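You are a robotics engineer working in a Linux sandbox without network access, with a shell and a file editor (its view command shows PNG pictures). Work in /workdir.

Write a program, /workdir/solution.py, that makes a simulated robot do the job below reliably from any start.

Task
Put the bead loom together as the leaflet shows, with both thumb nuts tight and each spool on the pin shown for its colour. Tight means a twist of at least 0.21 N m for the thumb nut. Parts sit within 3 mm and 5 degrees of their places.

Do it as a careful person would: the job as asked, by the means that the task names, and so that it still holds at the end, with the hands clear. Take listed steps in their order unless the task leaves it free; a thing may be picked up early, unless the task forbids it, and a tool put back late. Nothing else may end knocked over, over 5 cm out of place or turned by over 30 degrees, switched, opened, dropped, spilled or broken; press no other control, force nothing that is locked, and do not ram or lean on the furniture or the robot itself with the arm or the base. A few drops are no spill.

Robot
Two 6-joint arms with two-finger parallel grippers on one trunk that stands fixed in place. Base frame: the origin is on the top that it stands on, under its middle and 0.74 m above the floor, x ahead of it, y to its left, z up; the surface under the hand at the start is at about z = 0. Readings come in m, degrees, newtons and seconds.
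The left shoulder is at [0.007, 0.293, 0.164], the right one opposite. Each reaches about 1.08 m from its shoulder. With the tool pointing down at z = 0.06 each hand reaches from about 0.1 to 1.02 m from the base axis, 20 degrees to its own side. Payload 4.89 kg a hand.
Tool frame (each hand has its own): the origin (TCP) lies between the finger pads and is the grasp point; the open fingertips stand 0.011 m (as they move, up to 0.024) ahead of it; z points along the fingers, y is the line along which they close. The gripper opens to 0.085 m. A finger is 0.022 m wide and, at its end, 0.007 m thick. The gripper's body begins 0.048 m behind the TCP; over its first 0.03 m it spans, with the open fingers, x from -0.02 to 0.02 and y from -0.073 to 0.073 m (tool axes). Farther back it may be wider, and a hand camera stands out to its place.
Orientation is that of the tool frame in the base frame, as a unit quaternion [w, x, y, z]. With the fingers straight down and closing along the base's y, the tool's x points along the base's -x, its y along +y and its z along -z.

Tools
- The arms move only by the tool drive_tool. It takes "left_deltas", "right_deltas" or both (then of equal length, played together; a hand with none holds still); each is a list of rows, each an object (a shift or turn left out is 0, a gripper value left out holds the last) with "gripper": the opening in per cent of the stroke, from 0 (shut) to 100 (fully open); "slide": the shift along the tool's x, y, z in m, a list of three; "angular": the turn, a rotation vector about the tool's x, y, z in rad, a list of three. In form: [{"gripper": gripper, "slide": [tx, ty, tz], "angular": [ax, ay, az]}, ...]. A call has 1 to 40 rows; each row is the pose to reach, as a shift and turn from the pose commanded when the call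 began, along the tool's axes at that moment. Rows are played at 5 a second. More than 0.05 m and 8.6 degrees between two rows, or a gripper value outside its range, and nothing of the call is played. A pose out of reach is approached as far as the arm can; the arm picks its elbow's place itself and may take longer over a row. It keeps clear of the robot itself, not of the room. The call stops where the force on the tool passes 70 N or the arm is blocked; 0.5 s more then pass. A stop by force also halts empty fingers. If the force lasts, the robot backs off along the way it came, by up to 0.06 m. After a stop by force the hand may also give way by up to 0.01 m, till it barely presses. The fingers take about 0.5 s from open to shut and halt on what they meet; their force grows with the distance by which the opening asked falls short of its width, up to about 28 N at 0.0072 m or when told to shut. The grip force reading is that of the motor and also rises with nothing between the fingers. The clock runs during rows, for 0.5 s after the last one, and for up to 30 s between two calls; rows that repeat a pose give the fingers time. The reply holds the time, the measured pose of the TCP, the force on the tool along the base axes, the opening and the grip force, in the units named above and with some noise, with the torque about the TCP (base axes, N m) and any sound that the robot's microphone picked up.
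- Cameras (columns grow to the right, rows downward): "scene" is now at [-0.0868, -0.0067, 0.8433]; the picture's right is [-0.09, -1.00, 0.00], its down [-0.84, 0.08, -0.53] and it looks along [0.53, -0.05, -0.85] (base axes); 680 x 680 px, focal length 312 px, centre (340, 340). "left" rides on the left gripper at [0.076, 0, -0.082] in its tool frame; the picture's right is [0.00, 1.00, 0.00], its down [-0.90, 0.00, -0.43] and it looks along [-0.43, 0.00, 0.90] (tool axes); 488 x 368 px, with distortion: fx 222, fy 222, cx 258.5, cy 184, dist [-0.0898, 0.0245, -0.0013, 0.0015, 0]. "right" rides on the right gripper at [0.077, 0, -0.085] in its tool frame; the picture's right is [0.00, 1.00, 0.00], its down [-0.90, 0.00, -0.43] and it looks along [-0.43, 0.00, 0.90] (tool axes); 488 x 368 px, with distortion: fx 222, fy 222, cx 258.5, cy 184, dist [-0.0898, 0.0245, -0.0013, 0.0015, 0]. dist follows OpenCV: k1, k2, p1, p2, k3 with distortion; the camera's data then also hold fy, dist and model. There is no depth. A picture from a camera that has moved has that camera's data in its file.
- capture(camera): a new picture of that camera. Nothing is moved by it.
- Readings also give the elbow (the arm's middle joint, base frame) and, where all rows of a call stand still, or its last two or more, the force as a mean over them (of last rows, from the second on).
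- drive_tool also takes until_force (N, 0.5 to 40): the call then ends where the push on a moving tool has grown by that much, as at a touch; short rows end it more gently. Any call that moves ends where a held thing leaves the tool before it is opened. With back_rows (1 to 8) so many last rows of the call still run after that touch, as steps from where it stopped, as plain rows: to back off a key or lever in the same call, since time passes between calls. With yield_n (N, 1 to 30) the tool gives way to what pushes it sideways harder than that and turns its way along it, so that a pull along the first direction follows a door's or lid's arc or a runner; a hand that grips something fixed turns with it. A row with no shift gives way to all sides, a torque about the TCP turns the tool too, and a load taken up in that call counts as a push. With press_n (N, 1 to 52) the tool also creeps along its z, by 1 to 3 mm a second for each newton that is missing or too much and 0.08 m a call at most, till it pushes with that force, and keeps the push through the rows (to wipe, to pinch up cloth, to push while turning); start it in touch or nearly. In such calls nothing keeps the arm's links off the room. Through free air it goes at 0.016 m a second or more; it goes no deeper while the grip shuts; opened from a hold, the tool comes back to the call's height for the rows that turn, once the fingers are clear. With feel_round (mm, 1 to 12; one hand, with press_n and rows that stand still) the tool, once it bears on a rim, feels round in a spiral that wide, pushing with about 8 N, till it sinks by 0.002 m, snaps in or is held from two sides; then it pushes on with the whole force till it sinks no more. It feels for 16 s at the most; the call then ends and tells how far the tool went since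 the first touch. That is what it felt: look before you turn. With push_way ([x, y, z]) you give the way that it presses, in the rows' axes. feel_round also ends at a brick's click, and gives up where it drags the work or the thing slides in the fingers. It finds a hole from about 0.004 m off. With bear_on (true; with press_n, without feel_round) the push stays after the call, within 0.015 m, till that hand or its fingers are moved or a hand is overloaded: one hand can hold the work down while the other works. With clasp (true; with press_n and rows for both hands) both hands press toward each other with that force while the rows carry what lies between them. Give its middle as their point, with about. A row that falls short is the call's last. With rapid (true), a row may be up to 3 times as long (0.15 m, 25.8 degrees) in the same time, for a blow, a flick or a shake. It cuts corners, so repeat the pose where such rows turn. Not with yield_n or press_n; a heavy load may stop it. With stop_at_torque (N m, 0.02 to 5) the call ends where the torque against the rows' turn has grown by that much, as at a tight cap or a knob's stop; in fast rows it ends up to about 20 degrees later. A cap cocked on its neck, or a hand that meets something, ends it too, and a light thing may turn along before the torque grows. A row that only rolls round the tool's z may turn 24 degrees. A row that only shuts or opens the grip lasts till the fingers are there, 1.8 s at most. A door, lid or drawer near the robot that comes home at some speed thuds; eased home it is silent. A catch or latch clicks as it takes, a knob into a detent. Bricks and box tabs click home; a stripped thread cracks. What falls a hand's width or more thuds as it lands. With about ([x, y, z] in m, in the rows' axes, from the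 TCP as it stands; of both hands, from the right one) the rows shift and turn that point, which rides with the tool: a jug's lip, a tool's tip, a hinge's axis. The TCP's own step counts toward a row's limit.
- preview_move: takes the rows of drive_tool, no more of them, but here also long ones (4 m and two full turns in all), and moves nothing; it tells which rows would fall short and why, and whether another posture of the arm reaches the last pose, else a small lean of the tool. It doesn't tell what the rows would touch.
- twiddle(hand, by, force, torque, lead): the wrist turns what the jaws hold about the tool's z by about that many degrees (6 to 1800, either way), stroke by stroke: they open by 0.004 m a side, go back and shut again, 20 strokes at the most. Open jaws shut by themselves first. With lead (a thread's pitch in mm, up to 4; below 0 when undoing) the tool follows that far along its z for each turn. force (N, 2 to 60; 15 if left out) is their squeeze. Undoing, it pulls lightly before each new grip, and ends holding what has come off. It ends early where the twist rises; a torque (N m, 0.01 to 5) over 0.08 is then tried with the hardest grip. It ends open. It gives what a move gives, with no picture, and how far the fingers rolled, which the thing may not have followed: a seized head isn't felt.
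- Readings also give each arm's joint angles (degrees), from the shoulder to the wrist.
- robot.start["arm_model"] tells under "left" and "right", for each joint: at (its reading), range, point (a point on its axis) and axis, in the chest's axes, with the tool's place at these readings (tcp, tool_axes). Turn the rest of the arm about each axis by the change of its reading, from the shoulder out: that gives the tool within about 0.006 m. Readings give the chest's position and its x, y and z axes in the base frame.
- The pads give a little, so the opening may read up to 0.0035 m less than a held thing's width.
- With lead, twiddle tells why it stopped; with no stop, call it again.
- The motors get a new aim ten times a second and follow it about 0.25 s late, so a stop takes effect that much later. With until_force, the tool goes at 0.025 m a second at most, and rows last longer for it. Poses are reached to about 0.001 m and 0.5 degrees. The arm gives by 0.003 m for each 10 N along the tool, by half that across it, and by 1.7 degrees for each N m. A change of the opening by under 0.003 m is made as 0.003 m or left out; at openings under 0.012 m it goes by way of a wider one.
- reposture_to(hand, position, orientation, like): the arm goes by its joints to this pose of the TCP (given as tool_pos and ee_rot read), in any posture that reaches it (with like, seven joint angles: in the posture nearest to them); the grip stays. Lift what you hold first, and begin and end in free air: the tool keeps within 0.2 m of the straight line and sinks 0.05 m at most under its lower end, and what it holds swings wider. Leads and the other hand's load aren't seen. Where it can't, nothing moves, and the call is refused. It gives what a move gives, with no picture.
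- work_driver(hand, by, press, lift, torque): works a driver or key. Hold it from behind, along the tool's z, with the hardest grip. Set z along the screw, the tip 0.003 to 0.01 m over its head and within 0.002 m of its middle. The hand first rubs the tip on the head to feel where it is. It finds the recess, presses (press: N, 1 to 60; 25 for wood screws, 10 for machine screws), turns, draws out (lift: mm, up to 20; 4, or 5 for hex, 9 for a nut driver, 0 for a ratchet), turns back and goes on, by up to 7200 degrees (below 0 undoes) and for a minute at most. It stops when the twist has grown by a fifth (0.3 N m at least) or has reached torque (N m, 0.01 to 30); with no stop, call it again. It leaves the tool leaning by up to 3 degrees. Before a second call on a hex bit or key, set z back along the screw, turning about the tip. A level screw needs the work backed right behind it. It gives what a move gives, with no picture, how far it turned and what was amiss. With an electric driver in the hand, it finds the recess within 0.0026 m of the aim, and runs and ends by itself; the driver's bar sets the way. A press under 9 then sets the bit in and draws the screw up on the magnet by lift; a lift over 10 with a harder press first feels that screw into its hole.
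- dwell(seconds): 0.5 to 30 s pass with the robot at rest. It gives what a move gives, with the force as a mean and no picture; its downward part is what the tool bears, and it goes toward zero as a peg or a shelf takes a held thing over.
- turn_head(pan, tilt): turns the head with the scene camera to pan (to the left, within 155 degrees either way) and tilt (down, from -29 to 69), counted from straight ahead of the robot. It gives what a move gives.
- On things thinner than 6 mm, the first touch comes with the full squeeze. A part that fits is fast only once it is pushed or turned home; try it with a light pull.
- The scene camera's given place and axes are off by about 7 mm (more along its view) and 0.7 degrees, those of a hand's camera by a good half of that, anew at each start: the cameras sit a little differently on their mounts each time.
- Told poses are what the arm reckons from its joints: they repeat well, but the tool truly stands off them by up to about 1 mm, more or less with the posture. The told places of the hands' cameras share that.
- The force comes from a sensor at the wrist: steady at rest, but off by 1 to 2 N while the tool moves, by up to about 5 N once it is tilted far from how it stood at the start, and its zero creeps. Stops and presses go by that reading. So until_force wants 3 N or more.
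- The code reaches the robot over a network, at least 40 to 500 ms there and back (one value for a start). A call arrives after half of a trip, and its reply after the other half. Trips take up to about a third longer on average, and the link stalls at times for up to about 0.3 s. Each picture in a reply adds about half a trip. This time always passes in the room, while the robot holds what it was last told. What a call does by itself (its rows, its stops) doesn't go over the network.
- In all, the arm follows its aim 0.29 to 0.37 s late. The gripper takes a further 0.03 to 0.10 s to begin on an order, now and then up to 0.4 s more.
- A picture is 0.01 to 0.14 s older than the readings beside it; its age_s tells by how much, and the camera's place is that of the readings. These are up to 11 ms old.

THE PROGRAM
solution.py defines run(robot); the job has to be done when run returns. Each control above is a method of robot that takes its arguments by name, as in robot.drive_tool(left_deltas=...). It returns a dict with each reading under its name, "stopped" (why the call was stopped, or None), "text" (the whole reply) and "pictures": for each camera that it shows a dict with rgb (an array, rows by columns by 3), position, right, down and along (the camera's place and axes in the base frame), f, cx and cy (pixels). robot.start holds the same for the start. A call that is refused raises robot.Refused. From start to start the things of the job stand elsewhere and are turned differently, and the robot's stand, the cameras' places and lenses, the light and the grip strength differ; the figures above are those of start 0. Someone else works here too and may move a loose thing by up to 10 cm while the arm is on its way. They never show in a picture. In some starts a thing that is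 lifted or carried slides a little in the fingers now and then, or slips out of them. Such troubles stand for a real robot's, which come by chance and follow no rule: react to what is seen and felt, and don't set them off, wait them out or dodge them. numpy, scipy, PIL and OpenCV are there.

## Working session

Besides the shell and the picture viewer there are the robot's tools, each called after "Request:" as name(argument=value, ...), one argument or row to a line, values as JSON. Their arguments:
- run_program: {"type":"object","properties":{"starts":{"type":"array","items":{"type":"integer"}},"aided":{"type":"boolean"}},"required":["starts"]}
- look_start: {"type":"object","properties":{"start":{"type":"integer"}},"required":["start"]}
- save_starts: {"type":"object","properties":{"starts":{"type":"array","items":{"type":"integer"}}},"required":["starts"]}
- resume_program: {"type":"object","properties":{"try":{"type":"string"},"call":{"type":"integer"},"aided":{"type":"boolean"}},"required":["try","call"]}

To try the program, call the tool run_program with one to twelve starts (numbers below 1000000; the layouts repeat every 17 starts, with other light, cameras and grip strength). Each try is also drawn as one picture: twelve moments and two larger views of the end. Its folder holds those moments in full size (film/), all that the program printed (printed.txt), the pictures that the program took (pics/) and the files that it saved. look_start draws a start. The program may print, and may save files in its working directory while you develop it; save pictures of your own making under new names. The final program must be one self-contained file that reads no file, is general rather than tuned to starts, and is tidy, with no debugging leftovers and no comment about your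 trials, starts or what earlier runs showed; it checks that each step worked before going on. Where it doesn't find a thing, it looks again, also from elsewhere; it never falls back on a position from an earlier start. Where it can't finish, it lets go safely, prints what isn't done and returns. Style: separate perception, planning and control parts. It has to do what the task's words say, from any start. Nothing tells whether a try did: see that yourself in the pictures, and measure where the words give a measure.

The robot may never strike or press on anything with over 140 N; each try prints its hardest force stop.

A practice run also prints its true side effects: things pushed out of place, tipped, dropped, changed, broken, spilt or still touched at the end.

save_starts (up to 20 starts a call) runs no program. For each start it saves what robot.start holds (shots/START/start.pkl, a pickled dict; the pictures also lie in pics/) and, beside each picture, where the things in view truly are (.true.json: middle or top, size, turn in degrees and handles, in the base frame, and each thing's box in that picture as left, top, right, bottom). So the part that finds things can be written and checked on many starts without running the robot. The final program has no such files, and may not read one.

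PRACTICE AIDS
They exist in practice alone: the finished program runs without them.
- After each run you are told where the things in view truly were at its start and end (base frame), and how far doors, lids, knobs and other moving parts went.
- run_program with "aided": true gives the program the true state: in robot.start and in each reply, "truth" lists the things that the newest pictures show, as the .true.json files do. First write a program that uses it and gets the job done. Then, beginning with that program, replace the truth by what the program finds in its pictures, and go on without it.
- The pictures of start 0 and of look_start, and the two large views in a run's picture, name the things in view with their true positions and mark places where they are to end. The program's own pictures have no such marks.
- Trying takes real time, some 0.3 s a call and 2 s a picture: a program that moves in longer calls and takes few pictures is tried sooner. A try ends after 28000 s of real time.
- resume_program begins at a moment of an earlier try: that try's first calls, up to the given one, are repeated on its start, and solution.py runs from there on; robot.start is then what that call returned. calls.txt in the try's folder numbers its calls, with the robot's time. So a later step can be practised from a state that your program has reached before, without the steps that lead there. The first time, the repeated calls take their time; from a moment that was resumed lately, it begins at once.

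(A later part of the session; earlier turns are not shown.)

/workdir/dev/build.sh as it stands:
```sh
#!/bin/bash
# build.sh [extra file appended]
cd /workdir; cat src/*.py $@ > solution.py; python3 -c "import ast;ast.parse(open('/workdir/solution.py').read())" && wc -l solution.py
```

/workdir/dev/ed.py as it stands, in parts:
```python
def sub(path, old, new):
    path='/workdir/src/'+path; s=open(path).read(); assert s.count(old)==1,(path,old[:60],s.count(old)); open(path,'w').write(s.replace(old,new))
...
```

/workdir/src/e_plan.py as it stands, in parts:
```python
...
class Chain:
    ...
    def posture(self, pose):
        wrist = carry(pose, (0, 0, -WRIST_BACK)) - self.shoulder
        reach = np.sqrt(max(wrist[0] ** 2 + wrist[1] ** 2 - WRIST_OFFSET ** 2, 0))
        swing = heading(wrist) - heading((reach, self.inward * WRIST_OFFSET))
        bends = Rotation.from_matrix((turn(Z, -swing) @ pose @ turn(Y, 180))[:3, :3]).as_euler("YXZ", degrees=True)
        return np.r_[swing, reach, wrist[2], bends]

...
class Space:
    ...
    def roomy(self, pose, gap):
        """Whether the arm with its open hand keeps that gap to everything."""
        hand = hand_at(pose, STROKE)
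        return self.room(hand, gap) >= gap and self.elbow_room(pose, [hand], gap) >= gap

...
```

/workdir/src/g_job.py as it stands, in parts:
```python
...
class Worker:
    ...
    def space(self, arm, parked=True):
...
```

```bash
cd /workdir; cat src/e_plan.py src/f_control.py
```

```text
# ======================================================================================================
# Planning: kinematics, clearance, routes and grasps
# ======================================================================================================

UPPER_ARM, FOREARM, WRIST_OFFSET, WRIST_BACK = 0.425, 0.392, 0.134, 0.242
ELBOW_LIMIT, SPIN_LIMIT = 159.0, 170.0
STROKE = 0.085
CAMERA_IN_TOOL = shift(0.0766, 0, -0.085) @ turn(Y, -25.5) @ turn(Z, 90)
STANDOFF, PARTING, LIFT, HOVER, CRUISING = 0.045, 0.11, 0.025, 0.016, 0.1
TIGHT, AMPLE, SELF_GAP = 0.0012, 0.005, 0.018
TABLE_MIDDLE, MEETING_POINT = np.array([0.28, 0.0]), np.array([0.3, 0.0, 0.2])

Grasp = namedtuple("Grasp", "tool width cost")
Hold = namedtuple("Hold", "cost body tool opening")
Transfer = namedtuple("Transfer", "cost grasp take put seat")


def balls(start, end, radius):
    """A link as a row of balls (x, y, z, radius)."""
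    count = 2 + int(np.linalg.norm(np.subtract(end, start)) / 0.025)
    return np.linspace([*start, radius], [*end, radius], count)


def ball_gap(first, second):
    return float(np.min(np.linalg.norm(first[:, None, :3] - second[:, :3], axis=2) - first[:, 3:] - second[:, 3]))


MAST = np.r_[balls((0, 0, 0), (0, 0, 0.12), 0.05), balls((-0.04, 0, 0.15), (-0.07, 0, 0.7), 0.03)]


class Chain:
    """The kinematics of one arm. A posture is the swing, reach and height of the wrist, and its three bends."""

    def __init__(self, shoulder):
        self.shoulder, self.inward = shoulder, -np.sign(shoulder[1])

    def posture(self, pose):
        wrist = carry(pose, (0, 0, -WRIST_BACK)) - self.shoulder
        reach = np.sqrt(max(wrist[0] ** 2 + wrist[1] ** 2 - WRIST_OFFSET ** 2, 0))
        swing = heading(wrist) - heading((reach, self.inward * WRIST_OFFSET))
        bends = Rotation.from_matrix((turn(Z, -swing) @ pose @ turn(Y, 180))[:3, :3]).as_euler("YXZ", degrees=True)
        return np.r_[swing, reach, wrist[2], bends]

    def pose(self, posture):
        swing, reach, height, pitch, roll, spin = posture
        wrist = shift(*self.shoulder) @ turn(Z, swing) @ shift(reach, self.inward * WRIST_OFFSET, height)
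        return wrist @ turn(Y, pitch) @ turn(X, roll) @ turn(Z, spin) @ turn(Y, 180) @ shift(0, 0, WRIST_BACK)

    def links(self, pose):
        """The balls of the base with the upper arm, and of the forearm with the wrist; None if out of reach."""
        swing, reach, height, pitch, _, spin = self.posture(pose)
        across = self.inward * Y
        wrist = np.array([reach, self.inward * WRIST_OFFSET, height])
        corner = wrist - 0.1 * turn(Y, pitch)[:3, 0]
        span = np.hypot(corner[0], corner[2])
        cosine = (span ** 2 - UPPER_ARM ** 2 - FOREARM ** 2) / (2 * UPPER_ARM * FOREARM)
        if not np.cos(np.radians(ELBOW_LIMIT)) < cosine < 0.95 or abs(spin) > SPIN_LIMIT or reach < 0.06:
            return None
        lean = np.arctan2(corner[0], corner[2]) - np.arctan2(FOREARM * np.sqrt(1 - cosine ** 2), UPPER_ARM + FOREARM * cosine)
        elbow = UPPER_ARM * np.array([np.sin(lean), 0, np.cos(lean)])
        plane = shift(*self.shoulder) @ turn(Z, swing)
        flange = carry(inverse(plane) @ pose, (0, 0, -0.16))
        inner = np.r_[balls(-0.16 * Z, 0.02 * Z, 0.062), balls(0.04 * across, 0.158 * across, 0.06),
                      balls(0.138 * across, elbow + 0.138 * across, 0.052), balls(elbow - 0.03 * across, elbow + 0.1 * across, 0.06)]
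        outer = np.r_[balls((elbow + corner - 0.12 * across) / 2, corner - 0.127 * across, 0.04),
                      balls(corner - 0.14 * across, corner, 0.04), balls(corner, wrist, 0.04), balls(wrist, flange, 0.04)]
        return [np.c_[carry(plane, part[:, :3]), part[:, 3]] for part in (inner, outer)]


def line_of_poses(start, end, step=0.035, swing=7.5):
    """Evenly spaced poses on the straight way from start (left out) to end."""
    change = difference(start, end)
    count = int(np.ceil(max(np.linalg.norm(change[:3]) / step, np.degrees(np.linalg.norm(change[3:])) / swing, 1e-6)))
    return [nudged(start, change * k / count) for k in range(1, count + 1)]


class Space:
    """What one arm has to keep clear of: things, the robot itself, and the limits of the work area."""

    def __init__(self, chain, things, other_arm, limits):
        self.chain, self.things, self.limits = chain, things, limits
        self.fixed = np.concatenate([MAST, *other_arm])

    def without(self, *bodies):
        return Space(self.chain, [t for t in self.things if t not in bodies], [self.fixed[len(MAST):]], self.limits)

    def room(self, body, limit):
        """The gap between a body and the things or the table."""
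        limit = min(limit, body.bottom)
        for thing in self.things:
            limit = body.gap(thing, limit)
        return limit

    def elbow_room(self, pose, carried, limit=0.05):
        """The least gap round the arm's links, and between the robot and the bodies that the arm carries."""
        links = self.chain.links(pose)
        if links is None:
            return -1.0
        inner, outer = links
        robot = np.r_[inner, self.fixed]
        ends = np.r_[outer, np.c_[carry(pose, [(0, 0, 0), (0.09, 0, -0.11)]), (0.03, 0.02)]]
        limit = min(limit, ball_gap(outer, robot), ball_gap(inner, self.fixed), np.min(inner[:, 1] - 0.03 - self.limits[0, 1]),
                    np.min(self.limits[1] - ends[:, :3] - ends[:, 3:]), np.min(ends[:, :3] - ends[:, 3:] - self.limits[0]))
        for body in carried:
            limit = body.shape.gap(carry(inverse(body.pose), robot[:, :3]), limit, robot[:, 3])
        for thing in self.things:
            limit = thing.shape.gap(carry(inverse(thing.pose), outer[:, :3]), limit, outer[:, 3])
        return limit

    def route(self, start, goal, openings, load=None):
        """Three legs of poses, up, across and down, that lead from start to goal; None if there are none.

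        The opening changes on the way across. The load is a held body, with its pose in the tool frame.
        Longer ways stay above any loose part, wherever it may be.
        """
        headroom, widest = 0.014 if load else 0.028, max(openings)

        def carried(pose, opening):
            return [hand_at(pose, opening)] + ([load.moved(pose @ load.pose)] if load else [])

        def gaps(pose, opening):
            bodies = carried(pose, opening)
            return np.array([min(self.room(body, headroom) for body in bodies), self.elbow_room(pose, bodies, 0.03)])

        def clear(poses, opening, needed):
            return all(np.all(gaps(pose, opening) >= needed - MM) for pose in poses[1::3] + poses[::3] + poses[2::3])

        at_start, at_goal = gaps(start, openings[0]), gaps(goal, openings[1])
        bend_room = np.clip(min(at_start[1], at_goal[1]), 0.008, SELF_GAP + 0.003)
        first, last = self.chain.posture(start), self.chain.posture(goal)
        shares = np.linspace(0, 1, int(max(np.abs(last - first)[[0, 3, 4, 5]].max() / 10, distance(start, goal) / 0.02)) + 2)
        cramped = [np.linalg.norm((pose[:3, 3] - self.chain.shoulder)[:2]) < 0.25 for pose in (start, goal)]
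        choices = itertools.product(np.arange(0, 0.25, 0.015), (0, -0.04, 0.04, -0.08, 0.08, 0.14), (0, 0.03, 0.06)[:1 + 2 * any(cramped)])
        lowest = min(start[2, 3], goal[2, 3])
        if np.linalg.norm((goal - start)[:2, 3]) > 0.03:
            lowest = max(lowest, *(CRUISING + pose[2, 3] - body.bottom for pose in (start, goal) for body in carried(pose, widest)))
        for lift, bend, outward in sorted(choices, key=lambda choice: np.abs(choice) @ (1, 1.5, 0.5)):
            floor = lowest + lift
            if floor > 0.31:
                continue
            postures = first + shares[:, None] * (last - first)
            postures[:, 1] += bend * np.sin(np.pi * shares) + outward * np.interp(shares, (0, 1), cramped)
            across = [self.chain.pose(posture) for posture in postures]
            for pose, share in zip(across, shares):
                pose[2, 3] = max(floor, start[2, 3] + share * (goal[2, 3] - start[2, 3]))
            up, down = line_of_poses(start, across[0], 0.015), line_of_poses(across[-1], goal, 0.015)
            if (clear(across, widest, np.array([headroom, bend_room])) and clear(up, openings[0], np.minimum(at_start, (2 * AMPLE, bend_room)))
                    and clear(down, openings[1], np.minimum(at_goal, (2 * AMPLE, bend_room)))):
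                return up, across, down
        return None

    def roomy(self, pose, gap):
        """Whether the arm with its open hand keeps that gap to everything."""
        hand = hand_at(pose, STROKE)
        return self.room(hand, gap) >= gap and self.elbow_room(pose, [hand], gap) >= gap

    def viewpoint(self, target, span, yaw, pitches=(-8, 8)):
        """A free pose from which the camera sees the target, from about that side; None if there is none.

        Where it is cramped, the camera aims a little towards the middle of the table.
        """
        inward = unit(np.r_[TABLE_MIDDLE - target[:2], 0])
        for aside, change, pitch in itertools.product((0, 0.25, 0.5), (0, 25, -25, 50, -50), pitches):
            pose = looking_at(target + aside * span * inward, span, yaw + change, pitch)
            if self.roomy(pose, 0.03):
                return pose
        return None

    def hold(self, body, grasp, rise):
        """The hand at a grasp of the body, with room to come, to go, and to rise with it; None if it has no such room."""
        tool = body.pose @ grasp.tool
        stops = tool, withdrawn(tool, STANDOFF), raised(tool, rise)
        if any(self.chain.links(pose) is None for pose in stops):
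            return None
        shut = min(self.room(hand_at(pose, grasp.width), AMPLE) for pose in (tool, raised(tool, rise / 2)))
        if shut < TIGHT:
            return None
        options = []
        for margin in (0.008, 0.005, 0.003):
            opening = min(grasp.width + 2 * margin, STROKE)
            gap = min(self.room(hand_at(withdrawn(tool, back), opening), shut) for back in (0, 0.02, STANDOFF))
            options.append((min(gap, 0.7 * margin), gap, opening))
            if gap >= shut:
                break
        _, gap, opening = max(options)
        if gap < TIGHT:
            return None
        bend_room = min(self.elbow_room(pose, [hand_at(pose, opening)], 0.034) for pose in stops)
        if bend_room < SELF_GAP:
            return None
        cost = 5 * (1 - gap / AMPLE) ** 2 + 12 * (1 - bend_room / 0.034) ** 2 + 0.4 * (self.chain.posture(tool)[5] / SPIN_LIMIT) ** 2
        return Hold(cost + lean_cost(tool), body, tool, opening)

    def best_hold(self, body, grasp, rise, budget, shunned=()):
        """The cheapest hold, if one is within the budget, among the turns under which the body looks the same."""
        poses = body.pose @ np.array(SYMMETRIES[body.kind])
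        costs, best = lean_cost(poses @ grasp.tool), None
        for index in np.argsort(costs):
            if costs[index] + 0.3 > budget:
                break
            hold = self.hold(body.moved(poses[index]), grasp, rise)
            if hold:
                cost = hold.cost + 3 * sum(np.linalg.norm(difference(pose, hold.tool) / spread(12, 25)) < 1 for pose in shunned)
                if cost < budget:
                    budget, best = cost, hold._replace(cost=cost)
        return best


def looking_at(target, span, yaw, pitch):
    pose = hand_pose((0, 0, 0), yaw, pitch)
    return shift(*(target - carry(pose @ CAMERA_IN_TOOL, span * Z))) @ pose


def lean_cost(tools):
    lean = np.degrees(np.arccos(np.clip(-tools[..., 2, 2], -1, 1)))
    return np.where(lean < 62, (lean / 25) ** 2, np.inf)


def pinches(centre, axis, width, bites, patch, cost=0.0):
    """The grasps that close along an axis of a part, from all round, and get a fair hold on a patch of it.

    A bite is how far the tips pass the centre; the patch is given by its half sizes about the centre.
    """
    across = shift(*np.multiply(centre, MM)) @ inverse(rest(axis, 0, 0).turn) @ turn(X, 90)
    spots = (centre + np.stack(np.meshgrid(*[np.linspace(-half, half, 1 + 2 * int(half)) for half in patch]), -1).reshape(-1, 3)) * MM
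    tip, grasps = tip_reach(width * MM), []
    for spin, (rank, bite) in itertools.product(spins(Y, 15), enumerate(bites)):
        tool = across @ spin @ shift(0, 0, bite * MM - tip)
        seen = carry(inverse(tool), spots)
        covered = seen[(np.abs(seen[:, 0]) < 0.0105) & (seen[:, 2] < tip - 0.5 * MM)]
        if len(covered) and np.linalg.norm(np.ptp(covered, axis=0)) > 0.0055:
            grasps += [Grasp(tool @ flip, width * MM, cost + 0.35 * rank) for flip in spins(Z, 180)]
    return grasps


def along_part(centres, *arguments, cost=0.0):
    """Pinches at several places, each dearer than the first by its distance from it."""
    return [grasp for centre in centres
            for grasp in pinches(centre, *arguments, cost + 0.05 * np.linalg.norm(np.subtract(centre, centres[0])))]


SPOOL_GRASPS = (pinches((0, 0, 0), Y, 27, (12, 5, -2), (0, 0, 18)) + pinches((0, 0, -14), Y, 27, (6,), (0, 0, 4), 3)
                + pinches((0, 0, 0), Z, 36, (8, 3), (9, 9, 0), 5))
GRASPS = {
    "frame": [grasp for side in (-1, 1) for grasp in (pinches((7, 38 * side, 54), Y, 12, (11, 4), (9, 0, 16))
                                                      + pinches((30, 37 * side, 50), Y, 10, (9,), (20, 0, 16), 0.9)
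                                                      + pinches((24, 37 * side, 35), X, 52, (10, 2), (0, 5, 20), 5))]
    + pinches((-25, 0, 5), Z, 10, (5, -10), (25, 40, 0), 6),
    "nut": pinches((0, 0, 11), Y, 27.6, (7, 4, 1), (0, 0, 5)) + pinches((0, 0, 8), Z, 16, (7, -3), (7, 7, 0), 5),
    "roller": along_part([(0, y, 0) for y in (0, -14, 14)], X, 22, (7.5, 4.5), (0, 16, 0))
    + along_part([(0, y, 0) for y in (-54, 54)], X, 23, (7.5, 4.5), (0, 3, 0), cost=3),
    "comb": along_part([(0, y, 18) for y in (0, -12, 12, -24, 24)], X, 5.6, (6, 2), (0, 16, 8))
    + along_part([(0, y, 15.7) for y in (0, -14, 14, -28, 28, -40, 40)], Z, 31.4, (1.2,), (0, 12, 0), cost=3),
    "red": SPOOL_GRASPS, "blue": SPOOL_GRASPS,
    "dish": pinches((0, 0, 10), Y, 47.7, (3, 0, -3), (0, 0, 10)) + pinches((0, 0, 10), Z, 20, (0,), (20, 20, 0), 6)}


@functools.lru_cache(maxsize=None)
def fits_hand(kind, number):
    """Whether nothing but the pads meets the part in one of its grasps."""
    grasp = GRASPS[kind][number]
    return hand_at(grasp.tool, min(grasp.width + 0.008, STROKE)).gap(Body(kind, np.eye(4)), 0.002) > 0.0008


def plan_transfer(space, part, seats, shunned):
    """The best way to take the part and to set it down in one of the seats, in all of which it lies the same way up."""
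    space, symmetries, grasps = space.without(part), np.array(SYMMETRIES[part.kind]), GRASPS[part.kind]
    least = [[lean_cost(pose @ symmetries @ grasp.tool).min() for pose in (part.pose, seats[0].pose)] for grasp in grasps]
    bounds = np.sum(least, 1) + [grasp.cost for grasp in grasps]
    budget, best = 28.0, None
    for number in np.argsort(bounds):
        grasp = grasps[number]
        if bounds[number] + 0.3 > budget:
            break
        take = fits_hand(part.kind, number) and space.best_hold(part, grasp, LIFT, budget - grasp.cost - least[number][1], shunned)
        for rank, seat in enumerate(seats if take else ()):
            spent = grasp.cost + take.cost + 0.15 * rank
            put = space.best_hold(part.moved(seat.pose), grasp, seat.depth + HOVER, budget - spent)
            if put:
                budget = spent + put.cost
                best = Transfer(budget, grasp, take, put, seat)
    return best


def leaning_order(body):
    """The numbers of the grasps that suit a body as it lies, the most promising first."""
    symmetries, grasps = np.array(SYMMETRIES[body.kind]), GRASPS[body.kind]
    costs = np.array([lean_cost(body.pose @ symmetries @ grasp.tool).min() + grasp.cost for grasp in grasps])
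    return (number for number in np.argsort(costs)[:np.isfinite(costs).sum()] if fits_hand(body.kind, number))


def hands_apart(first, second):
    """Whether two hands can hold a part at once, and can each open and draw back while the other holds it."""
    return all(hand_at(still.tool, still.width).gap(hand_at(withdrawn(moving.tool, back), min(moving.width + 0.012, STROKE)), AMPLE) > 0.0025
               for still, moving in ((first, second), (second, first)) for back in (0, 0.025))


def meeting(spaces, part, grasps):
    """A pose of the part in mid air at which two arms hold it, each coming from its own side; None if there is none."""
    first, second = (grasp.tool[:3, 2] for grasp in grasps)
    across = unit(second - first) * -spaces[0].chain.inward
    ahead = unit(np.cross(first + second + 0.01 * grasps[0].tool[:3, 0], across))
    level = np.eye(4)
    level[:3, :3] = ahead, across, np.cross(ahead, across)
    for tilt, roll, yaw in itertools.product((0, 25, -25), (0, -30, 30, -60, 60), (0, 25, -25)):
        pose = shift(*MEETING_POINT) @ turn(Z, yaw) @ turn(X, tilt) @ turn(Y, roll) @ level @ shift(*-part.shape.bounds.mean(0))
        tools = [pose @ grasp.tool for grasp in grasps]
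        if all(np.all(np.abs(space.chain.posture(tool)[3:5]) < 62) and space.roomy(stop, 0.025)
               for space, tool in zip(spaces, tools) for stop in (tool, withdrawn(tool, PARTING))):
            return pose
    return None


def plan_handover(spaces, part, seats, shunned):
    """Two transfers that turn a part over: one arm takes it, and the other takes it from that one and sets it down."""
    spaces, grasps = [space.without(part) for space in spaces], GRASPS[part.kind]
    takes = ((grasps[n], spaces[0].best_hold(part, grasps[n], LIFT, 20, shunned)) for n in leaning_order(part))
    takes = sorted(itertools.islice((entry for entry in takes if entry[1]), 24), key=lambda entry: entry[0].cost + entry[1].cost)
    onward = [grasps[n] for n in itertools.islice(leaning_order(part.moved(seats[0].pose)), 40)]
    symmetries = SYMMETRIES[part.kind][::3 if len(SYMMETRIES[part.kind]) > 2 else 1]
    for (first, take), plain, symmetry in itertools.product(takes, onward, symmetries):
        second = plain._replace(tool=symmetry @ plain.tool)
        if angle_between(first.tool[:3, 2], second.tool[:3, 2]) < 70 or not hands_apart(first, second):
            continue
        pose = meeting(spaces, part, (first, second))
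        for seat in seats if pose is not None else ():
            put = spaces[1].best_hold(part.moved(seat.pose), second, HOVER, 8)
            if put:
                given, taken = (Hold(0, part.moved(pose), pose @ g.tool, min(g.width + 0.012, STROKE)) for g in (first, second))
                return Transfer(take.cost, first, take, given, None), Transfer(put.cost, second, taken, put, seat)
    return None


def free_spots(things, near):
    """Roomy places on the bare table that the arms reach with ease, the best first."""
    taken = (relief(things) > MM) | ~in_work_area(CHART) | (np.abs(CHART[..., 1]) > 0.3)
    taken |= CHART[..., 0] > min(thing.pose[0, 3] for thing in things if thing.kind == "leaflet") - 0.015
    room = np.minimum(CELL * cv2.distanceTransform((~taken).astype(np.uint8), cv2.DIST_L2, 5), 0.07)
    merit = room - 0.04 * np.linalg.norm(CHART - near[:2], axis=2) - 0.6 * np.maximum(0.23 - np.linalg.norm(CHART, axis=2), 0)
    merit = np.where(room > 0.028, merit, -np.inf)
    spots = []
    while len(spots) < 4 and np.isfinite(merit.max()):
        spots.append(CHART[np.unravel_index(np.argmax(merit), merit.shape)])
        merit[np.linalg.norm(CHART - spots[-1], axis=2) < 0.1] = -np.inf
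    return spots


def stopovers(body, things):
    """Seats on the table in which to lay a part so as to take it afresh, grouped by its way up: the most upright first."""
    ways = [way for way in RESTS[body.kind] if np.abs(way.turn[2]).max() > 0.99 and way.turn[2, 2] > body.pose[2, 2] - 0.5]
    spots, groups = free_spots(things, body.middle), []
    for way in sorted(ways, key=lambda way: -round(way.turn[2, 2])):
        laid = [resting(body.kind, turn(Z, yaw) @ way.turn, spot, 0.0) for spot in spots for yaw in range(0, way.yaw_span or 1, 45)]
        groups.append([Seat(body.kind, body.kind, None, option.pose) for option in laid
                       if all(option.gap(thing, 0.012) >= 0.012 for thing in things if thing is not body)])
    return [group for group in groups if group]


# ======================================================================================================
# Control: the robot and its arms
# ======================================================================================================

class Mishap(Exception):
    """Something did not go as planned; the step can be tried afresh after a look at the given place."""

    def __init__(self, what, place=None):
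        super().__init__(what)
        self.place = place


class Link:
    """The robot and its latest readings."""

    def __init__(self, robot):
        self.robot, self.readings = robot, dict(robot.start)

    def call(self, name, **arguments):
        try:
            reply = getattr(self.robot, name)(**arguments)
        except self.robot.Refused as refusal:
            raise Mishap(f"the robot refused a call: {refusal}") from refusal
        if name not in ("capture", "preview_move"):
            self.readings.update(reply)
        return reply


def thinned(start, poses, step, swing):
    """As few of the poses as keep the steps between them within a length and an angle."""
    kept, last = [], start
    for pose, following in zip(poses, poses[1:] + [None]):
        if following is None or len(line_of_poses(last, following, step, swing)) > 1:
            kept, last = kept + line_of_poses(last, pose, step, swing), pose
    return kept


def mismatch(a, b):
    """The distance between two poses, with a radian counted as 0.1 m."""
    return float(np.linalg.norm(difference(a, b) * (1, 1, 1, 0.1, 0.1, 0.1)))


class Arm:
    """One arm with its gripper and camera. Its load is the part that it holds, with its pose in the tool frame."""

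    def __init__(self, link, side):
        self.link, self.side, self.mount = link, side, Mount()
        shoulder = np.add(link.readings["chest position"], link.readings["arm_model"][side]["point"][0])
        self.chain, self.aim, self.load, self.grip_width = Chain(shoulder), self.pose, None, 0.0
        self.outward = -self.chain.inward
        self.park = hand_pose((0.36, 0.38 * self.outward, 0.28))

    def reading(self, name):
        return self.link.readings[f"{self.side}_{name}"]

    @property
    def pose(self):
        pose = shift(*self.reading("tool_pos"))
        pose[:3, :3] = Rotation.from_quat(np.roll(self.reading("ee_rot"), -1)).as_matrix()
        return pose

    @property
    def opening(self):
        return self.reading("opening")

    @property
    def hand(self):
        return hand_at(self.pose, self.opening)

    @property
    def shoulder(self):
        swing = self.chain.posture(self.pose)[0]
        return Body("shoulder", flat_pose(*self.chain.shoulder[:2], 0, swing + 90 + 90 * self.outward))

    @property
    def held(self):
        return self.load.moved(self.pose @ self.load.pose)

    @property
    def holding(self):
        return self.load is not None and abs(self.opening - self.grip_width) < min(0.005, 0.7 * self.grip_width)

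    def rows(self, poses, opening=None):
        gripper = {} if opening is None else {"gripper": float(np.clip(100 * opening / STROKE, 0, 100))}
        steps = [np.zeros(6)]
        for pose in poses:
            step = difference(self.aim, pose)
            if np.linalg.norm(step[3:] - steps[-1][3:]) > np.pi:
                step[3:] -= 2 * np.pi * unit(step[3:])
            steps.append(step)
        return {f"{self.side}_deltas": [{"slide": step[:3].tolist(), "angular": step[3:].tolist(), **gripper} for step in steps[1:]]}

    def play(self, poses, opening=None, **options):
        """Drives through the poses and keeps track of the commanded one. Returns why it was stopped, if it was."""
        for first in range(0, len(poses), 40):
            way = poses[first:first + 40]
            stopped = self.link.call("drive_tool", **self.rows(way, opening), **options)["stopped"]
            aim, reached = way[-1], self.pose
            if stopped:
                fine = [p for a, b in zip([self.aim] + way, way) for p in [a] + line_of_poses(a, b, 0.2 * MM, 0.2)]
                aim = min(fine, key=lambda pose: mismatch(pose, reached))
            if "press_n" in options:
                aim = aim @ shift(0, 0, difference(aim, reached)[2])
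            astray = mismatch(aim, reached) > 12 * MM
            self.aim = reached if astray else nudged(aim, 0.5 * difference(aim, reached))
            if stopped or astray:
                return stopped or "fell short"
        return None

    def move(self, poses, opening=None, **options):
        """Drives through poses in free air."""
        stopped = self.play(poses, opening, **options)
        if stopped:
            raise Mishap(f"the {self.side} arm was stopped: {stopped}", self.pose[:3, 3])

    def slide(self, pose, opening=None, step=0.03):
        self.move(line_of_poses(self.aim, pose, step) + [pose], opening)

    def follow(self, legs, opening=None):
        """Drives along a route, halting at its corners; briskly where the hand is empty. The fingers open only once it is up."""
        if opening and opening > self.opening + 0.003 and distance(self.aim, legs[0][-1]) > 0.005:
            self.follow(legs[:1])
            legs = legs[1:]
        pace = (0.035, 7.5) if self.load else (0.06, 18)
        poses = [self.aim]
        for leg in legs:
            if mismatch(poses[-1], leg[-1]) > 0.1 * MM:
                poses += thinned(poses[-1], leg, *pace) + [leg[-1]]
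        self.move(poses[1:] + [poses[-1]], opening, rapid=not self.load)

    def allowing_for_sag(self, pose):
        """What to command so as to reach the pose, if the arm goes on missing its aim as it does now."""
        return pose @ inverse(self.pose) @ self.aim

    def feel_to(self, pose, force, step):
        """Goes straight to a pose, unless it meets that force on the way. Returns by how much it fell short."""
        self.play(line_of_poses(self.aim, self.allowing_for_sag(pose), step), until_force=force)
        return distance(self.pose, pose)

    def press_down(self, force, rows, **options):
        """Bears straight down with a steady force."""
        self.link.call("drive_tool", **self.rows([self.aim] * rows), press_n=force, push_way=(-self.aim[2, :3]).tolist(), **options)
        self.aim = self.pose

    def grip(self, opening):
        self.link.call("drive_tool", **{f"{self.side}_deltas": [{"gripper": float(np.clip(100 * opening / STROKE, 0, 100))}]})

    def reaches(self, poses):
        """Whether the robot itself finds the way through the poses open."""
        reply = self.link.call("preview_move", **self.rows(thinned(self.aim, poses, 0.08, 30)[:40]))
        return not any("fall short" in key for key in reply)

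    def look(self, blockers):
        picture = self.link.call("capture", camera=self.side)["pictures"][self.side]
        return View(picture, self.mount, [self.hand, *blockers])
```

```bash
cd /workdir; cat dev/trace.py; cat dev/t32.py; cat /tmp/cases; cat /tmp/all8.out
```

```text
# ---------------------------------------------------------------- dev trace (never in the final file)
import pickle, time, traceback
np.set_printoptions(precision=2, suppress=True, linewidth=250)
_LOG = open('trace.txt', 'w'); _S = dict(job=None, n=0, looks=[], truth=None, depth=0)
def _p(*a):
    j = _S['job']
    print('%3d %5.0f' % (_S['n'], j.link.readings['clock'] if j else 0), *a, file=_LOG, flush=True)
def _show(T): return "(%.1f,%.1f,%.1f y%.1f t%.1f)" % (*(T[:3, 3] * 1000), heading(T[:3, 0]), min(angle_between(T[:3, 2], Z), angle_between(T[:3, 2], -Z)))
def _d(a, b):
    d = difference(a, b); return '[%.2f %.2f %.2f|%.1f %.1f %.1f]' % (*(d[:3] * 1000), *np.degrees(d[3:]))
_call = Link.call
def _c(self, name, **k):
    _S['n'] += 1
    r = _call(self, name, **k)
    if name == 'capture': _S['truth'] = r.get('truth'); _S['pic'] = r['pictures'][k['camera']]
    if name == 'preview_move' and any('fall short' in x for x in r): _p('   PREVIEW', r['text'][:300].replace('\n', ' '))
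    if 'feel_round' in k: _p('      FEEL', (r['stopped'] or '')[30:90], [l for l in r['text'].split('\n') if 'first touch' in l])
    if name == 'drive_tool':
        snd = [l for l in r['text'].split('\n') if 'sound' in l or 'heard' in l]
        if snd: _p('   SOUND', snd)
    return r
Link.call = _c
_play = Arm.play
def _pl(self, poses, opening=None, **o):
    r = _play(self, poses, opening, **o); e = (self.pose[:3, 3] - self.aim[:3, 3]) * 1000
    _p('      play', self.side[0], len(poses), {k: v for k, v in o.items() if v}, _show(self.pose), 'e', e, 'F', np.array(self.reading('contact_force')), 'Tz %.2f' % self.reading('torque')[2], 'op %.1f' % (self.opening * 1000), (r[:14]+'..'+r[-60:]) if r else '')
    return r
Arm.play = _pl
_grip = Arm.grip
def _g(self, op):
    _grip(self, op); _p('      grip %.0f -> %.1f' % (op * 1000, self.opening * 1000), 'F', np.array(self.reading('contact_force')), self.reading('grasp_force'))
Arm.grip = _g
_look = Worker.look
def _l(self, arm):
    v = _look(self, arm); v.n = _S['n']
    _S['looks'].append(dict(n=v.n, side=arm.side, pic={k: x for k, x in _S['pic'].items() if k != 'rgb'}, tool=arm.pose, opening=arm.opening, mount=arm.mount.correction.copy(),
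        blockers=[(b.kind, b.pose.copy()) for b in v.blockers[1:]], scene=[(b.kind, b.pose.copy()) for b in self.scene.visible] if self.scene else None,
        load=arm.load and (arm.load.kind, arm.load.pose.copy()), truth=_S['truth'], caller=traceback.extract_stack()[-2].name))
    pickle.dump(_S['looks'], open('looks.pkl', 'wb'))
    return v
Worker.look = _l
_NAMES = dict(frame='end frame', nut='thumb nut', roller='warp roller', comb='spring comb', red='thread spool', blue='thread spool', dish='bead dish', bed='loom bed')
def _tr(b):
    ts = [t for t in _S['truth'] or [] if t['name'] == _NAMES.get(b.kind)]
    if not ts: return ''
    t = min(ts, key=lambda t: np.linalg.norm(t['centre'] - b.middle)); return 'TRUE-est %s yaw %s tilt %s' % (np.round((t['centre'] - b.middle) * 1000, 1), t['yaw'], t['tilt'])
_settle = settle
def settle(body, views, known, **k):
    b = body.pose.copy(); r = _settle(body, views, known, **k)
    if len(views) <= 2 or k: _p('   settle%d' % len(views), body.kind, '%.2f %d' % r, _d(b, body.pose), _show(body.pose), _tr(body))
    return r
_glance = glance
def glance(body, views, known, *a):
    r = _glance(body, views, known, *a)
    if r[0] < .6 and r[1] > 30: _p('   glance', body.kind, '%.2f %d' % r, _show(body.pose))
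    return r
_find = find_part
def find_part(kind, surveys, known):
    b = _find(kind, surveys, known); _p('   find', kind, b and _show(b.pose), b and support([(o.search(2), o)[1] for o in (Outline(s.view, b, known) for s in surveys)])); return b
_sight = Worker.sight
def _s(self, arm, seat):
    l = arm.load.pose.copy()
    try: _sight(self, arm, seat)
    finally:
        v = View(_S['pic'], arm.mount, [arm.hand]); held = arm.held; o = Outline(v, held, self.scene.visible + [held]); o.search(1.5)
        _p('   sight', held.kind, '%.2f/%d' % support([o]), 'load', _d(l, arm.load.pose), _tr(held))
_track = Scene.track
def _t(self, views, seat, others=()):
    b, h = self.bed.pose.copy(), seat.pose.copy(); r = _track(self, views, seat, others); K = self.visible + list(others)
    out = [(o.search(1.5), '%.2f/%d' % support([o]))[1] for o in (Outline(views[0], x, K) for x in [self.bed] + [f.part for f in self.steps[0] if f.part])]
    _p('   track', r, out, 'bed', _d(b, self.bed.pose), 'seat', _d(h, seat.pose), _tr(self.bed)); return r
Scene.track = _t
Worker.sight = _s
_plan = plan_transfer
def plan_transfer(space, part, seats, shunned):
    t = time.time(); r = _plan(space, part, seats, shunned)
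    _p('  plan', part.kind, _show(part.pose), r and '-> %s cost %.1f g%.1f w%.0f take %s put %s op %.0f/%.0f' % (_show(r.seat.pose), r.cost, r.grasp.cost, r.grasp.width * 1000, _show(r.take.tool), _show(r.put.tool), r.take.opening * 1000, r.put.opening * 1000), '%.1fs' % (time.time() - t)); return r
_OFF = 0.0
_lower = Worker.lower
def _lo(self, arm, goal, depth):
    a = np.random.default_rng(_S['n']).uniform(0, 6.28); off = _OFF * MM * np.array([np.cos(a), np.sin(a), 0]) * (_S.get('lo') is not arm.load); _S['lo'] = arm.load
    r = _lower(self, arm, shift(*off) @ goal, depth); _S['goal'] = goal
    _p('   lower', arm.load.kind, 'at', (arm.pose[:3, 3] - goal[:3, 3]) * 1000); return r
Worker.lower = _lo
_fr = Arm.press_down
def _f(self, force, rows, **o):
    z = self.pose[2, 3]; _fr(self, force, rows, **o); _p('   felt' if o else '   pressed', 'by %.1f' % ((z - self.pose[2, 3]) * 1000), 'F', np.array(self.reading('contact_force')), 'op %.1f' % (self.opening * 1000))
Arm.press_down = _f
_DROP, _FAST = [], False
_fo = Arm.follow
def _fol(self, legs, opening=None):
    if self.load and self.load.kind in _DROP and len(legs) == 3 and len(legs[1]) > 5:
        _DROP.remove(self.load.kind); k = int(len(legs[1]) * np.random.default_rng(_S['n'] + int(1e4 * self.pose[0, 3])).uniform(.1, .9)) + 1
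        _fo(self, [legs[0], legs[1][:k]]); self.grip(self.opening + .012); self.grip_width = 0.0
        raise Mishap('DEV DROP ' + self.load.kind, self.pose[:3, 3])
    _fo(self, legs, opening)
Arm.follow = _fol
_so = Job.screw_on
def _sc(self, seat):
    if _FAST: seat.thread, seat.place = 0, raised(seat.place, seat.thread)
    else: _so(self, seat)
Job.screw_on = _sc
_mi = Mishap.__init__
def _m(self, what, place=None): _mi(self, what, place); _p('MISHAP', what[:200])
Mishap.__init__ = _m
def _wrap(cls, name):
    f = getattr(cls, name)
    def g(self, *a, **k):
        _p('##', name, *[x.name for x in a if isinstance(x, Seat)]); return f(self, *a, **k)
    setattr(cls, name, g)
for _n in ('fill', 'recover', 'inspect', 'spin_down', 'tighten', 'lay_aside', 'survey', 'stand_clear', 'check', 'hand_over'): _wrap(Job, _n)
_ji = Job.__init__
def _j(self, robot): _ji(self, robot); _S['job'] = self
Job.__init__ = _j
_run = run
def run(robot):
    try: _run(robot)
    except Exception as e: _p('CRASH', traceback.format_exc()); print('CRASH', repr(e)[:100])
    finally: _p('END')
exec(open('/workdir/dev/looks.py').read())
NAMES=dict(frame='end frame', nut='thumb nut', roller='warp roller', comb='spring comb', red='thread spool', blue='thread spool', dish='bead dish')
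np.set_printoptions(precision=1)
for a in sys.argv[1:]:
    run,n,kind=a.split(':'); L=load_looks(run); ns=[k for k in L if int(n)-7<=k<=int(n)][-3:]
    V=[look_scene(L,k)[0] for k in ns]; K=look_scene(L,ns[-1])[1]; T=[t for k in ns for t in L[k]['truth'] if t['name']==NAMES[kind]]
    if sum(b.kind==kind for b in K)==KIT.count(kind): K.remove(min((b for b in K if b.kind==kind),key=lambda b:glance(b,V,K)[0]+(glance(b,V,K)[1]<30)))
    T=[t for t in T if not any(b.kind in NAMES and NAMES[b.kind]==t['name'] and np.linalg.norm(b.middle-t['centre'])<.01 for b in K)]
    t0=time.time(); b=find_part(kind,[Survey(v,K) for v in V],K)
    if b is None: print(a,'None',[(t['centre'],t['tilt']) for t in T[:1]]); continue
    t=min(T,key=lambda t:np.linalg.norm(t['centre']-b.middle)) if T else dict(centre=[0,0,0],tilt=-1)
    print(a,'%.2f/%d'%support([(o.search(1.5),o)[1] for o in (Outline(v,b,K) for v in V)]),(t['centre']-b.middle)*1000,'tilt %.0f true %d'%(angle_between(b.pose[:3,2],Z),t['tilt']),'%.0fs'%(time.time()-t0))
015_start36:61:frame 015_start36:61:nut 015_start36:174:nut 015_start36:241:roller 015_start36:323:comb 015_start36:345:comb 015_start36:385:comb 015_start37:61:frame 015_start37:131:nut 015_start37:235:roller 015_start37:302:comb 015_start37:324:comb 015_start37:417:red 015_start36:669:comb 015_start36:615:comb 015_start36:669:dish 014_start32:199:nut 014_start24:341:comb
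```

```bash
cd /workdir; cat > /tmp/e1.py <<'E'
exec(open('/workdir/dev/ed.py').read())
sub('e_plan.py','''        if all(np.all(np.abs(space.chain.posture(tool)[3:5]) < 62) and space.roomy(stop, 0.025)
''','''        if all(np.all(np.abs(space.chain.posture(tool)[3:5] - (13, 0)) < (48, 60)) and space.roomy(stop, 0.025)
''')
E
cat dev/ed.py; python3 /tmp/e1.py; dev/build.sh dev/trace.py; sleep 120; cat /tmp/all8.out
```

```text
def sub(path, old, new):
    path='/workdir/src/'+path; s=open(path).read(); assert s.count(old)==1,(path,old[:60],s.count(old)); open(path,'w').write(s.replace(old,new))
def between(path, start, end, new):
    path='/workdir/src/'+path; s=open(path).read(); assert s.count(start)==1,(path,start,s.count(start)); a=s.index(start); b=s.index(end,a+1) if end else len(s); open(path,'w').write(s[:a]+new+s[b:])
2190 solution.py
```

Request:
run_program(
  starts=[40,42,44,46],
  aided=true,
)

```text
start 40: the program ran to its end; ended at 908 s after 458 calls; force stops 0; side effects: none; picture: runs/016_start40/film.png
truly, at the start (base frame, m): loom bed middle [0.268, -0.026, 0.024], turned -94.0 degrees; end frame middle [0.335, 0.222, 0.044], turned 0.0 degrees; warp roller middle [0.335, 0.314, 0.021], turned -90.0 degrees; spring comb middle [0.335, 0.38, 0.025], turned -90.0 degrees; thread spool middle [0.191, 0.357, 0.027], turned 172.0 degrees; end frame middle [0.359, -0.281, 0.044], turned -81.0 degrees; warp roller middle [0.335, -0.384, 0.021], turned -90.0 degrees; spring comb middle [0.335, -0.45, 0.025], turned -90.0 degrees; thread spool middle [0.226, -0.353, 0.027], turned -102.0 degrees; bead dish middle [0.229, -0.422, 0.019], turned -90.0 degrees; thumb nut middle [0.196, 0.263, 0.017], turned 167.0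 degrees; thumb nut middle [0.207, -0.242, 0.017], turned -127.0 degrees; leaflet middle [0.529, -0.032, 0.133], turned -89.0 degrees; parts board middle [0.295, -0.36, 0.009], turned -90.0 degrees; parts board middle [0.295, 0.29, 0.009], turned -90.0 degrees; leaflet middle [0.519, -0.365, 0.813], turned -90.0 degrees
truly, at the end (base frame, m): loom bed middle [0.271, -0.029, 0.024], turned -97.0 degrees; end frame middle [0.285, 0.085, 0.053], turned 82.0 degrees; warp roller middle [0.289, 0.116, 0.068], turned -98.0 degrees; spring comb middle [0.286, 0.091, 0.088], turned -98.0 degrees; thread spool middle [0.302, -0.071, 0.036], turned -29.0 degrees; end frame middle [0.257, -0.144, 0.053], turned -97.0 degrees; warp roller middle [0.254, -0.175, 0.068], turned -97.0 degrees; spring comb middle [0.256, -0.15, 0.088], turned -97.0 degrees; thread spool middle [0.311, 0.004, 0.036], turned 73.0 degrees; bead dish middle [0.247, -0.026, 0.028], turned 72.0 degrees; thumb nut middle [0.281, 0.055, 0.036], turned 121.0 degrees; thumb nut middle [0.26, -0.113, 0.036], turned -110.0 degrees; parts board middle [0.295, -0.36, 0.009], turned -90.0 degrees; parts board middle [0.295, 0.289, 0.009], turned -90.0 degrees; leaflet middle [0.529, -0.032, 0.133], turned -89.0 degrees
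The loom is put together.

start 42: the program ran to its end; ended at 895 s after 475 calls; force stops 0; side effects: none; picture: runs/016_start42/film.png
truly, at the start (base frame, m): loom bed middle [0.281, -0.074, 0.024], turned -89.0 degrees; end frame middle [0.383, 0.182, 0.044], turned 1.0 degrees; warp roller middle [0.273, 0.272, 0.02], turned 89.0 degrees; spring comb middle [0.38, 0.34, 0.025], turned -89.0 degrees; thread spool middle [0.308, 0.313, 0.027], turned 3.0 degrees; end frame middle [0.385, -0.342, 0.044], turned 0.0 degrees; warp roller middle [0.385, -0.434, 0.021], turned -90.0 degrees; spring comb middle [0.385, -0.5, 0.025], turned -90.0 degrees; thread spool middle [0.3, -0.403, 0.027], turned -101.0 degrees; bead dish middle [0.273, -0.46, 0.019], turned 76.0 degrees; thumb nut middle [0.42, 0.071, 0.008], turned 79.0 degrees; thumb nut middle [0.25, -0.305, 0.017], turned 134.0 degrees; leaflet middle [0.574, -0.079, 0.133], turned -90.0 degrees; parts board middle [0.345, -0.41, 0.009], turned -90.0 degrees; parts board middle [0.341, 0.249, 0.009], turned -89.0 degrees
truly, at the end (base frame, m): loom bed middle [0.284, -0.068, 0.024], turned -89.0 degrees; end frame middle [0.282, 0.047, 0.053], turned 91.0 degrees; warp roller middle [0.281, 0.079, 0.068], turned -89.0 degrees; spring comb middle [0.282, 0.054, 0.088], turned -88.0 degrees; thread spool middle [0.32, -0.104, 0.036], turned -87.0 degrees; end frame middle [0.287, -0.182, 0.053], turned -89.0 degrees; warp roller middle [0.288, -0.214, 0.068], turned -89.0 degrees; spring comb middle [0.287, -0.189, 0.088], turned -89.0 degrees; thread spool middle [0.319, -0.028, 0.036], turned 158.0 degrees; bead dish middle [0.26, -0.068, 0.028], turned -141.0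 degrees; thumb nut middle [0.282, 0.017, 0.036], turned -10.0 degrees; thumb nut middle [0.286, -0.153, 0.036], turned 161.0 degrees; parts board middle [0.345, -0.409, 0.009], turned -90.0 degrees; parts board middle [0.341, 0.251, 0.009], turned -89.0 degrees; leaflet middle [0.574, -0.079, 0.133], turned -90.0 degrees
The loom is put together.

start 44: the program ran to its end; ended at 10 s after 6 calls; force stops 0; side effects: none; picture: runs/016_start44/film.png
truly, at the start (base frame, m): loom bed middle [0.321, -0.095, 0.024], turned 94.0 degrees; end frame middle [0.423, 0.173, 0.044], turned 169.0 degrees; warp roller middle [0.432, 0.263, 0.021], turned -89.0 degrees; spring comb middle [0.431, 0.329, 0.025], turned -89.0 degrees; thread spool middle [0.346, 0.307, 0.027], turned 49.0 degrees; end frame middle [0.435, -0.342, 0.044], turned 0.0 degrees; warp roller middle [0.438, -0.47, 0.021], turned -87.0 degrees; spring comb middle [0.435, -0.5, 0.025], turned -90.0 degrees; thread spool middle [0.357, -0.381, 0.027], turned 79.0 degrees; bead dish middle [0.329, -0.472, 0.019], turned -90.0 degrees; thumb nut middle [0.313, 0.246, 0.017], turned 6.0 degrees; thumb nut middle [0.349, -0.322, 0.017], turned 111.0 degrees; leaflet middle [0.621, -0.036, 0.133], turned -91.0 degrees; parts board middle [0.393, 0.238, 0.009], turned -89.0 degrees
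truly, at the end (base frame, m): loom bed middle [0.321, -0.095, 0.024], turned 94.0 degrees; end frame middle [0.423, 0.173, 0.044], turned 169.0 degrees; warp roller middle [0.432, 0.263, 0.021], turned -89.0 degrees; spring comb middle [0.431, 0.329, 0.025], turned -89.0 degrees; thread spool middle [0.346, 0.307, 0.027], turned 49.0 degrees; end frame middle [0.435, -0.342, 0.044], turned 0.0 degrees; warp roller middle [0.438, -0.47, 0.021], turned -87.0 degrees; spring comb middle [0.435, -0.5, 0.025], turned -90.0 degrees; thread spool middle [0.357, -0.381, 0.027], turned 79.0 degrees; bead dish middle [0.329, -0.472, 0.019], turned -90.0 degrees; thumb nut middle [0.313, 0.246, 0.017], turned 6.0 degrees; thumb nut middle [0.349, -0.322, 0.017], turned 111.0 degrees; parts board middle [0.395, -0.41, 0.009], turned -90.0 degrees; parts board middle [0.393, 0.238, 0.009], turned -89.0 degrees; washing basket middle [0.225, 0.69, 0.03], turned -90.0 degrees
Giving up: the right arm was stopped: fell short
Not done: the whole loom

start 46: the program ran to its end; ended at 950 s after 456 calls; force stops 0; side effects: none; picture: runs/016_start46/film.png
truly, at the start (base frame, m): loom bed middle [0.255, -0.024, 0.024], turned 103.0 degrees; end frame middle [0.301, 0.216, 0.044], turned 176.0 degrees; warp roller middle [0.335, 0.314, 0.021], turned -90.0 degrees; spring comb middle [0.335, 0.38, 0.025], turned -90.0 degrees; thread spool middle [0.209, 0.216, 0.027], turned 157.0 degrees; end frame middle [0.335, -0.292, 0.044], turned 0.0 degrees; warp roller middle [0.335, -0.384, 0.021], turned -90.0 degrees; spring comb middle [0.335, -0.45, 0.025], turned -90.0 degrees; thread spool middle [0.236, -0.35, 0.027], turned 70.0 degrees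; bead dish middle [0.205, -0.422, 0.019], turned -3.0 degrees; thumb nut middle [0.243, 0.348, 0.017], turned -124.0 degrees; thumb nut middle [0.206, -0.232, 0.013], turned -34.0 degrees; leaflet middle [0.526, -0.053, 0.133], turned -90.0 degrees; parts board middle [0.295, -0.36, 0.009], turned -90.0 degrees; parts board middle [0.295, 0.29, 0.009], turned -90.0 degrees
truly, at the end (base frame, m): loom bed middle [0.258, -0.026, 0.024], turned 103.0 degrees; end frame middle [0.233, 0.085, 0.053], turned 102.0 degrees; warp roller middle [0.227, 0.117, 0.068], turned 102.0 degrees; spring comb middle [0.231, 0.092, 0.088], turned -78.0 degrees; thread spool middle [0.214, 0.002, 0.036], turned -114.0 degrees; end frame middle [0.284, -0.139, 0.053], turned -78.0 degrees; warp roller middle [0.291, -0.17, 0.068], turned -78.0 degrees; spring comb middle [0.286, -0.146, 0.088], turned -78.0 degrees; thread spool middle [0.231, -0.071, 0.036], turned 159.0 degrees; bead dish middle [0.281, -0.022, 0.028], turned 168.0 degrees; thumb nut middle [0.239, 0.056, 0.036], turned 105.0 degrees; thumb nut middle [0.277, -0.109, 0.036], turned 35.0 degrees; parts board middle [0.295, -0.36, 0.009], turned -90.0 degrees; parts board middle [0.295, 0.289, 0.009], turned -90.0 degrees; leaflet middle [0.526, -0.053, 0.133], turned -90.0 degrees
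The loom is put together.
```

```bash
cd /workdir; cat /tmp/all8.out; cat runs/016_start44/trace.txt | cut -c1-250; cat runs/016_start44/calls.txt | cut -c1-400; cat dev/ov.sh; dev/ov.sh 016_start40 016_start42 016_start46
```

```text
2 dish 1.0/179 0.92/470 2.3s
3 dish 1.1/178 0.92/448 2.1s
5 roller 2.1/1 0.66/401 26.3s
5 comb 4.6/2/-1 0.67/469 3.7s
6 dish 0.9/180 1.00/404 1.9s
7 comb 3.1/2/1 0.74/699 1.0s
9 dish 0.3/178 1.00/529 2.6s
10 dish 1.6/180 0.97/388 2.7s
10 roller 2.7/1 0.73/275 10.3s
10 comb 5.1/2/0 0.67/268 1.9s
12 nut 4.2/106 0.73/499 2.5s
15 comb 2.3/1/0 0.74/503 1.4s
16 dish 1.6/179 1.00/452 3.0s
 48s 50s 49s 51s 59s 111s 48s 40s 42s 48s 47s 49s 57s 113s 46s 51s
  1     1       play l 2 {} (386.9,-33.6,343.0 y180.0 t0.0) e [0. 0. 0.] F [0.1 0.2 0.2] Tz 0.00 op 85.2 
  2     3       play r 6 {} (187.1,-470.4,327.0 y-179.9 t0.2) e [0. 0. 0.] F [-0.1 -0.5  0.1] Tz 0.00 op 85.2 fell short..fell short
  2     3 MISHAP the right arm was stopped: fell short
  2     3 ## stand_clear
  4     7       play l 11 {'rapid': True} (360.3,379.2,279.8 y180.0 t0.0) e [ 0.15 -0.4  -0.1 ] F [ 0.5  1.1 -0.4] Tz 0.01 op 85.2 
  6    10       play r 11 {'rapid': True} (359.6,-380.1,280.4 y180.0 t0.2) e [-0.2  -0.05  0.2 ] F [-0.6 -0.6  0.2] Tz -0.01 op 85.2 
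  6    10 END
1 1.2 s drive_tool
2 3.1 s drive_tool
3 3.5 s preview_move
4 6.6 s drive_tool
5 7.0 s preview_move
6 10.1 s drive_tool
#!/bin/bash
for r in "$@"; do echo == $r; grep -e MISHAP -e CRASH -e SOUND -e FEEL -e "## fill" -e "## hand" -e "## survey" -e "## lay" -e PREVIEW runs/$r/trace.txt | sed 's/  */ /g; s/the commanded pose.*//; s/^ //' | cut -c1-130 | awk '{k=$3" "$4" "$5" "$6" "$7; if ($4=="fill") {if (k!=f) printf "%s[%s %s %s] ", nl, $1, $5, $6; f=k; nl=""} else {if (k!=p) printf "\n   %s", $0; nl="\n"; p=k}} END {print ""}'; done
== 016_start40

   2 3 ## survey
[39 right end] [60 left end] 
   79 142 FEEL it sank and bears again, or is held from two sides; the comm ['the left tool went since the first touch: [-0.0004, -0.
[91 left thumb] [172 right thumb] [255 right roller] [277 left roller] 
   291 600 SOUND ['heard: thud']
   291 600 MISHAP the left arm was stopped: stopped in row 11 (left hand): the held thing left the tool; [321 left comb] [343 right comb] [367 red spool] 
   385 764 FEEL it sank and bears again, or is held from two sides; the com ['the right tool went since the first touch: [0.0004, 0.0
[393 blue spool] [419 bead dish] 
   439 882 FEEL ['the right tool went since the first touch: [0.0018, 0.0054, -0.0044]']
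== 016_start42

   2 3 ## survey
[39 right end] [60 left end] [83 left thumb] 
   89 144 MISHAP the nut is not where it was
   123 193 MISHAP the nut did not stay as it was set down
[132 right thumb] [217 left thumb] [300 left roller] [322 right roller] [346 right comb] [368 left comb] [391 blue spool] [413 red spool] 
   433 829 FEEL it sank and bears again, or is held from two sides; the com ['the right tool went since the first touch: [-0.0003, -0
[441 bead dish] 
== 016_start46

   2 3 ## survey
[39 left end] [60 right end] 
   65 116 MISHAP the frame is not where it was[95 right thumb] [180 left thumb] [267 left roller] [289 right roller] [312 right comb] [334 left comb] [358 red spool] [379 blue spool] [403 bead dish] 
```

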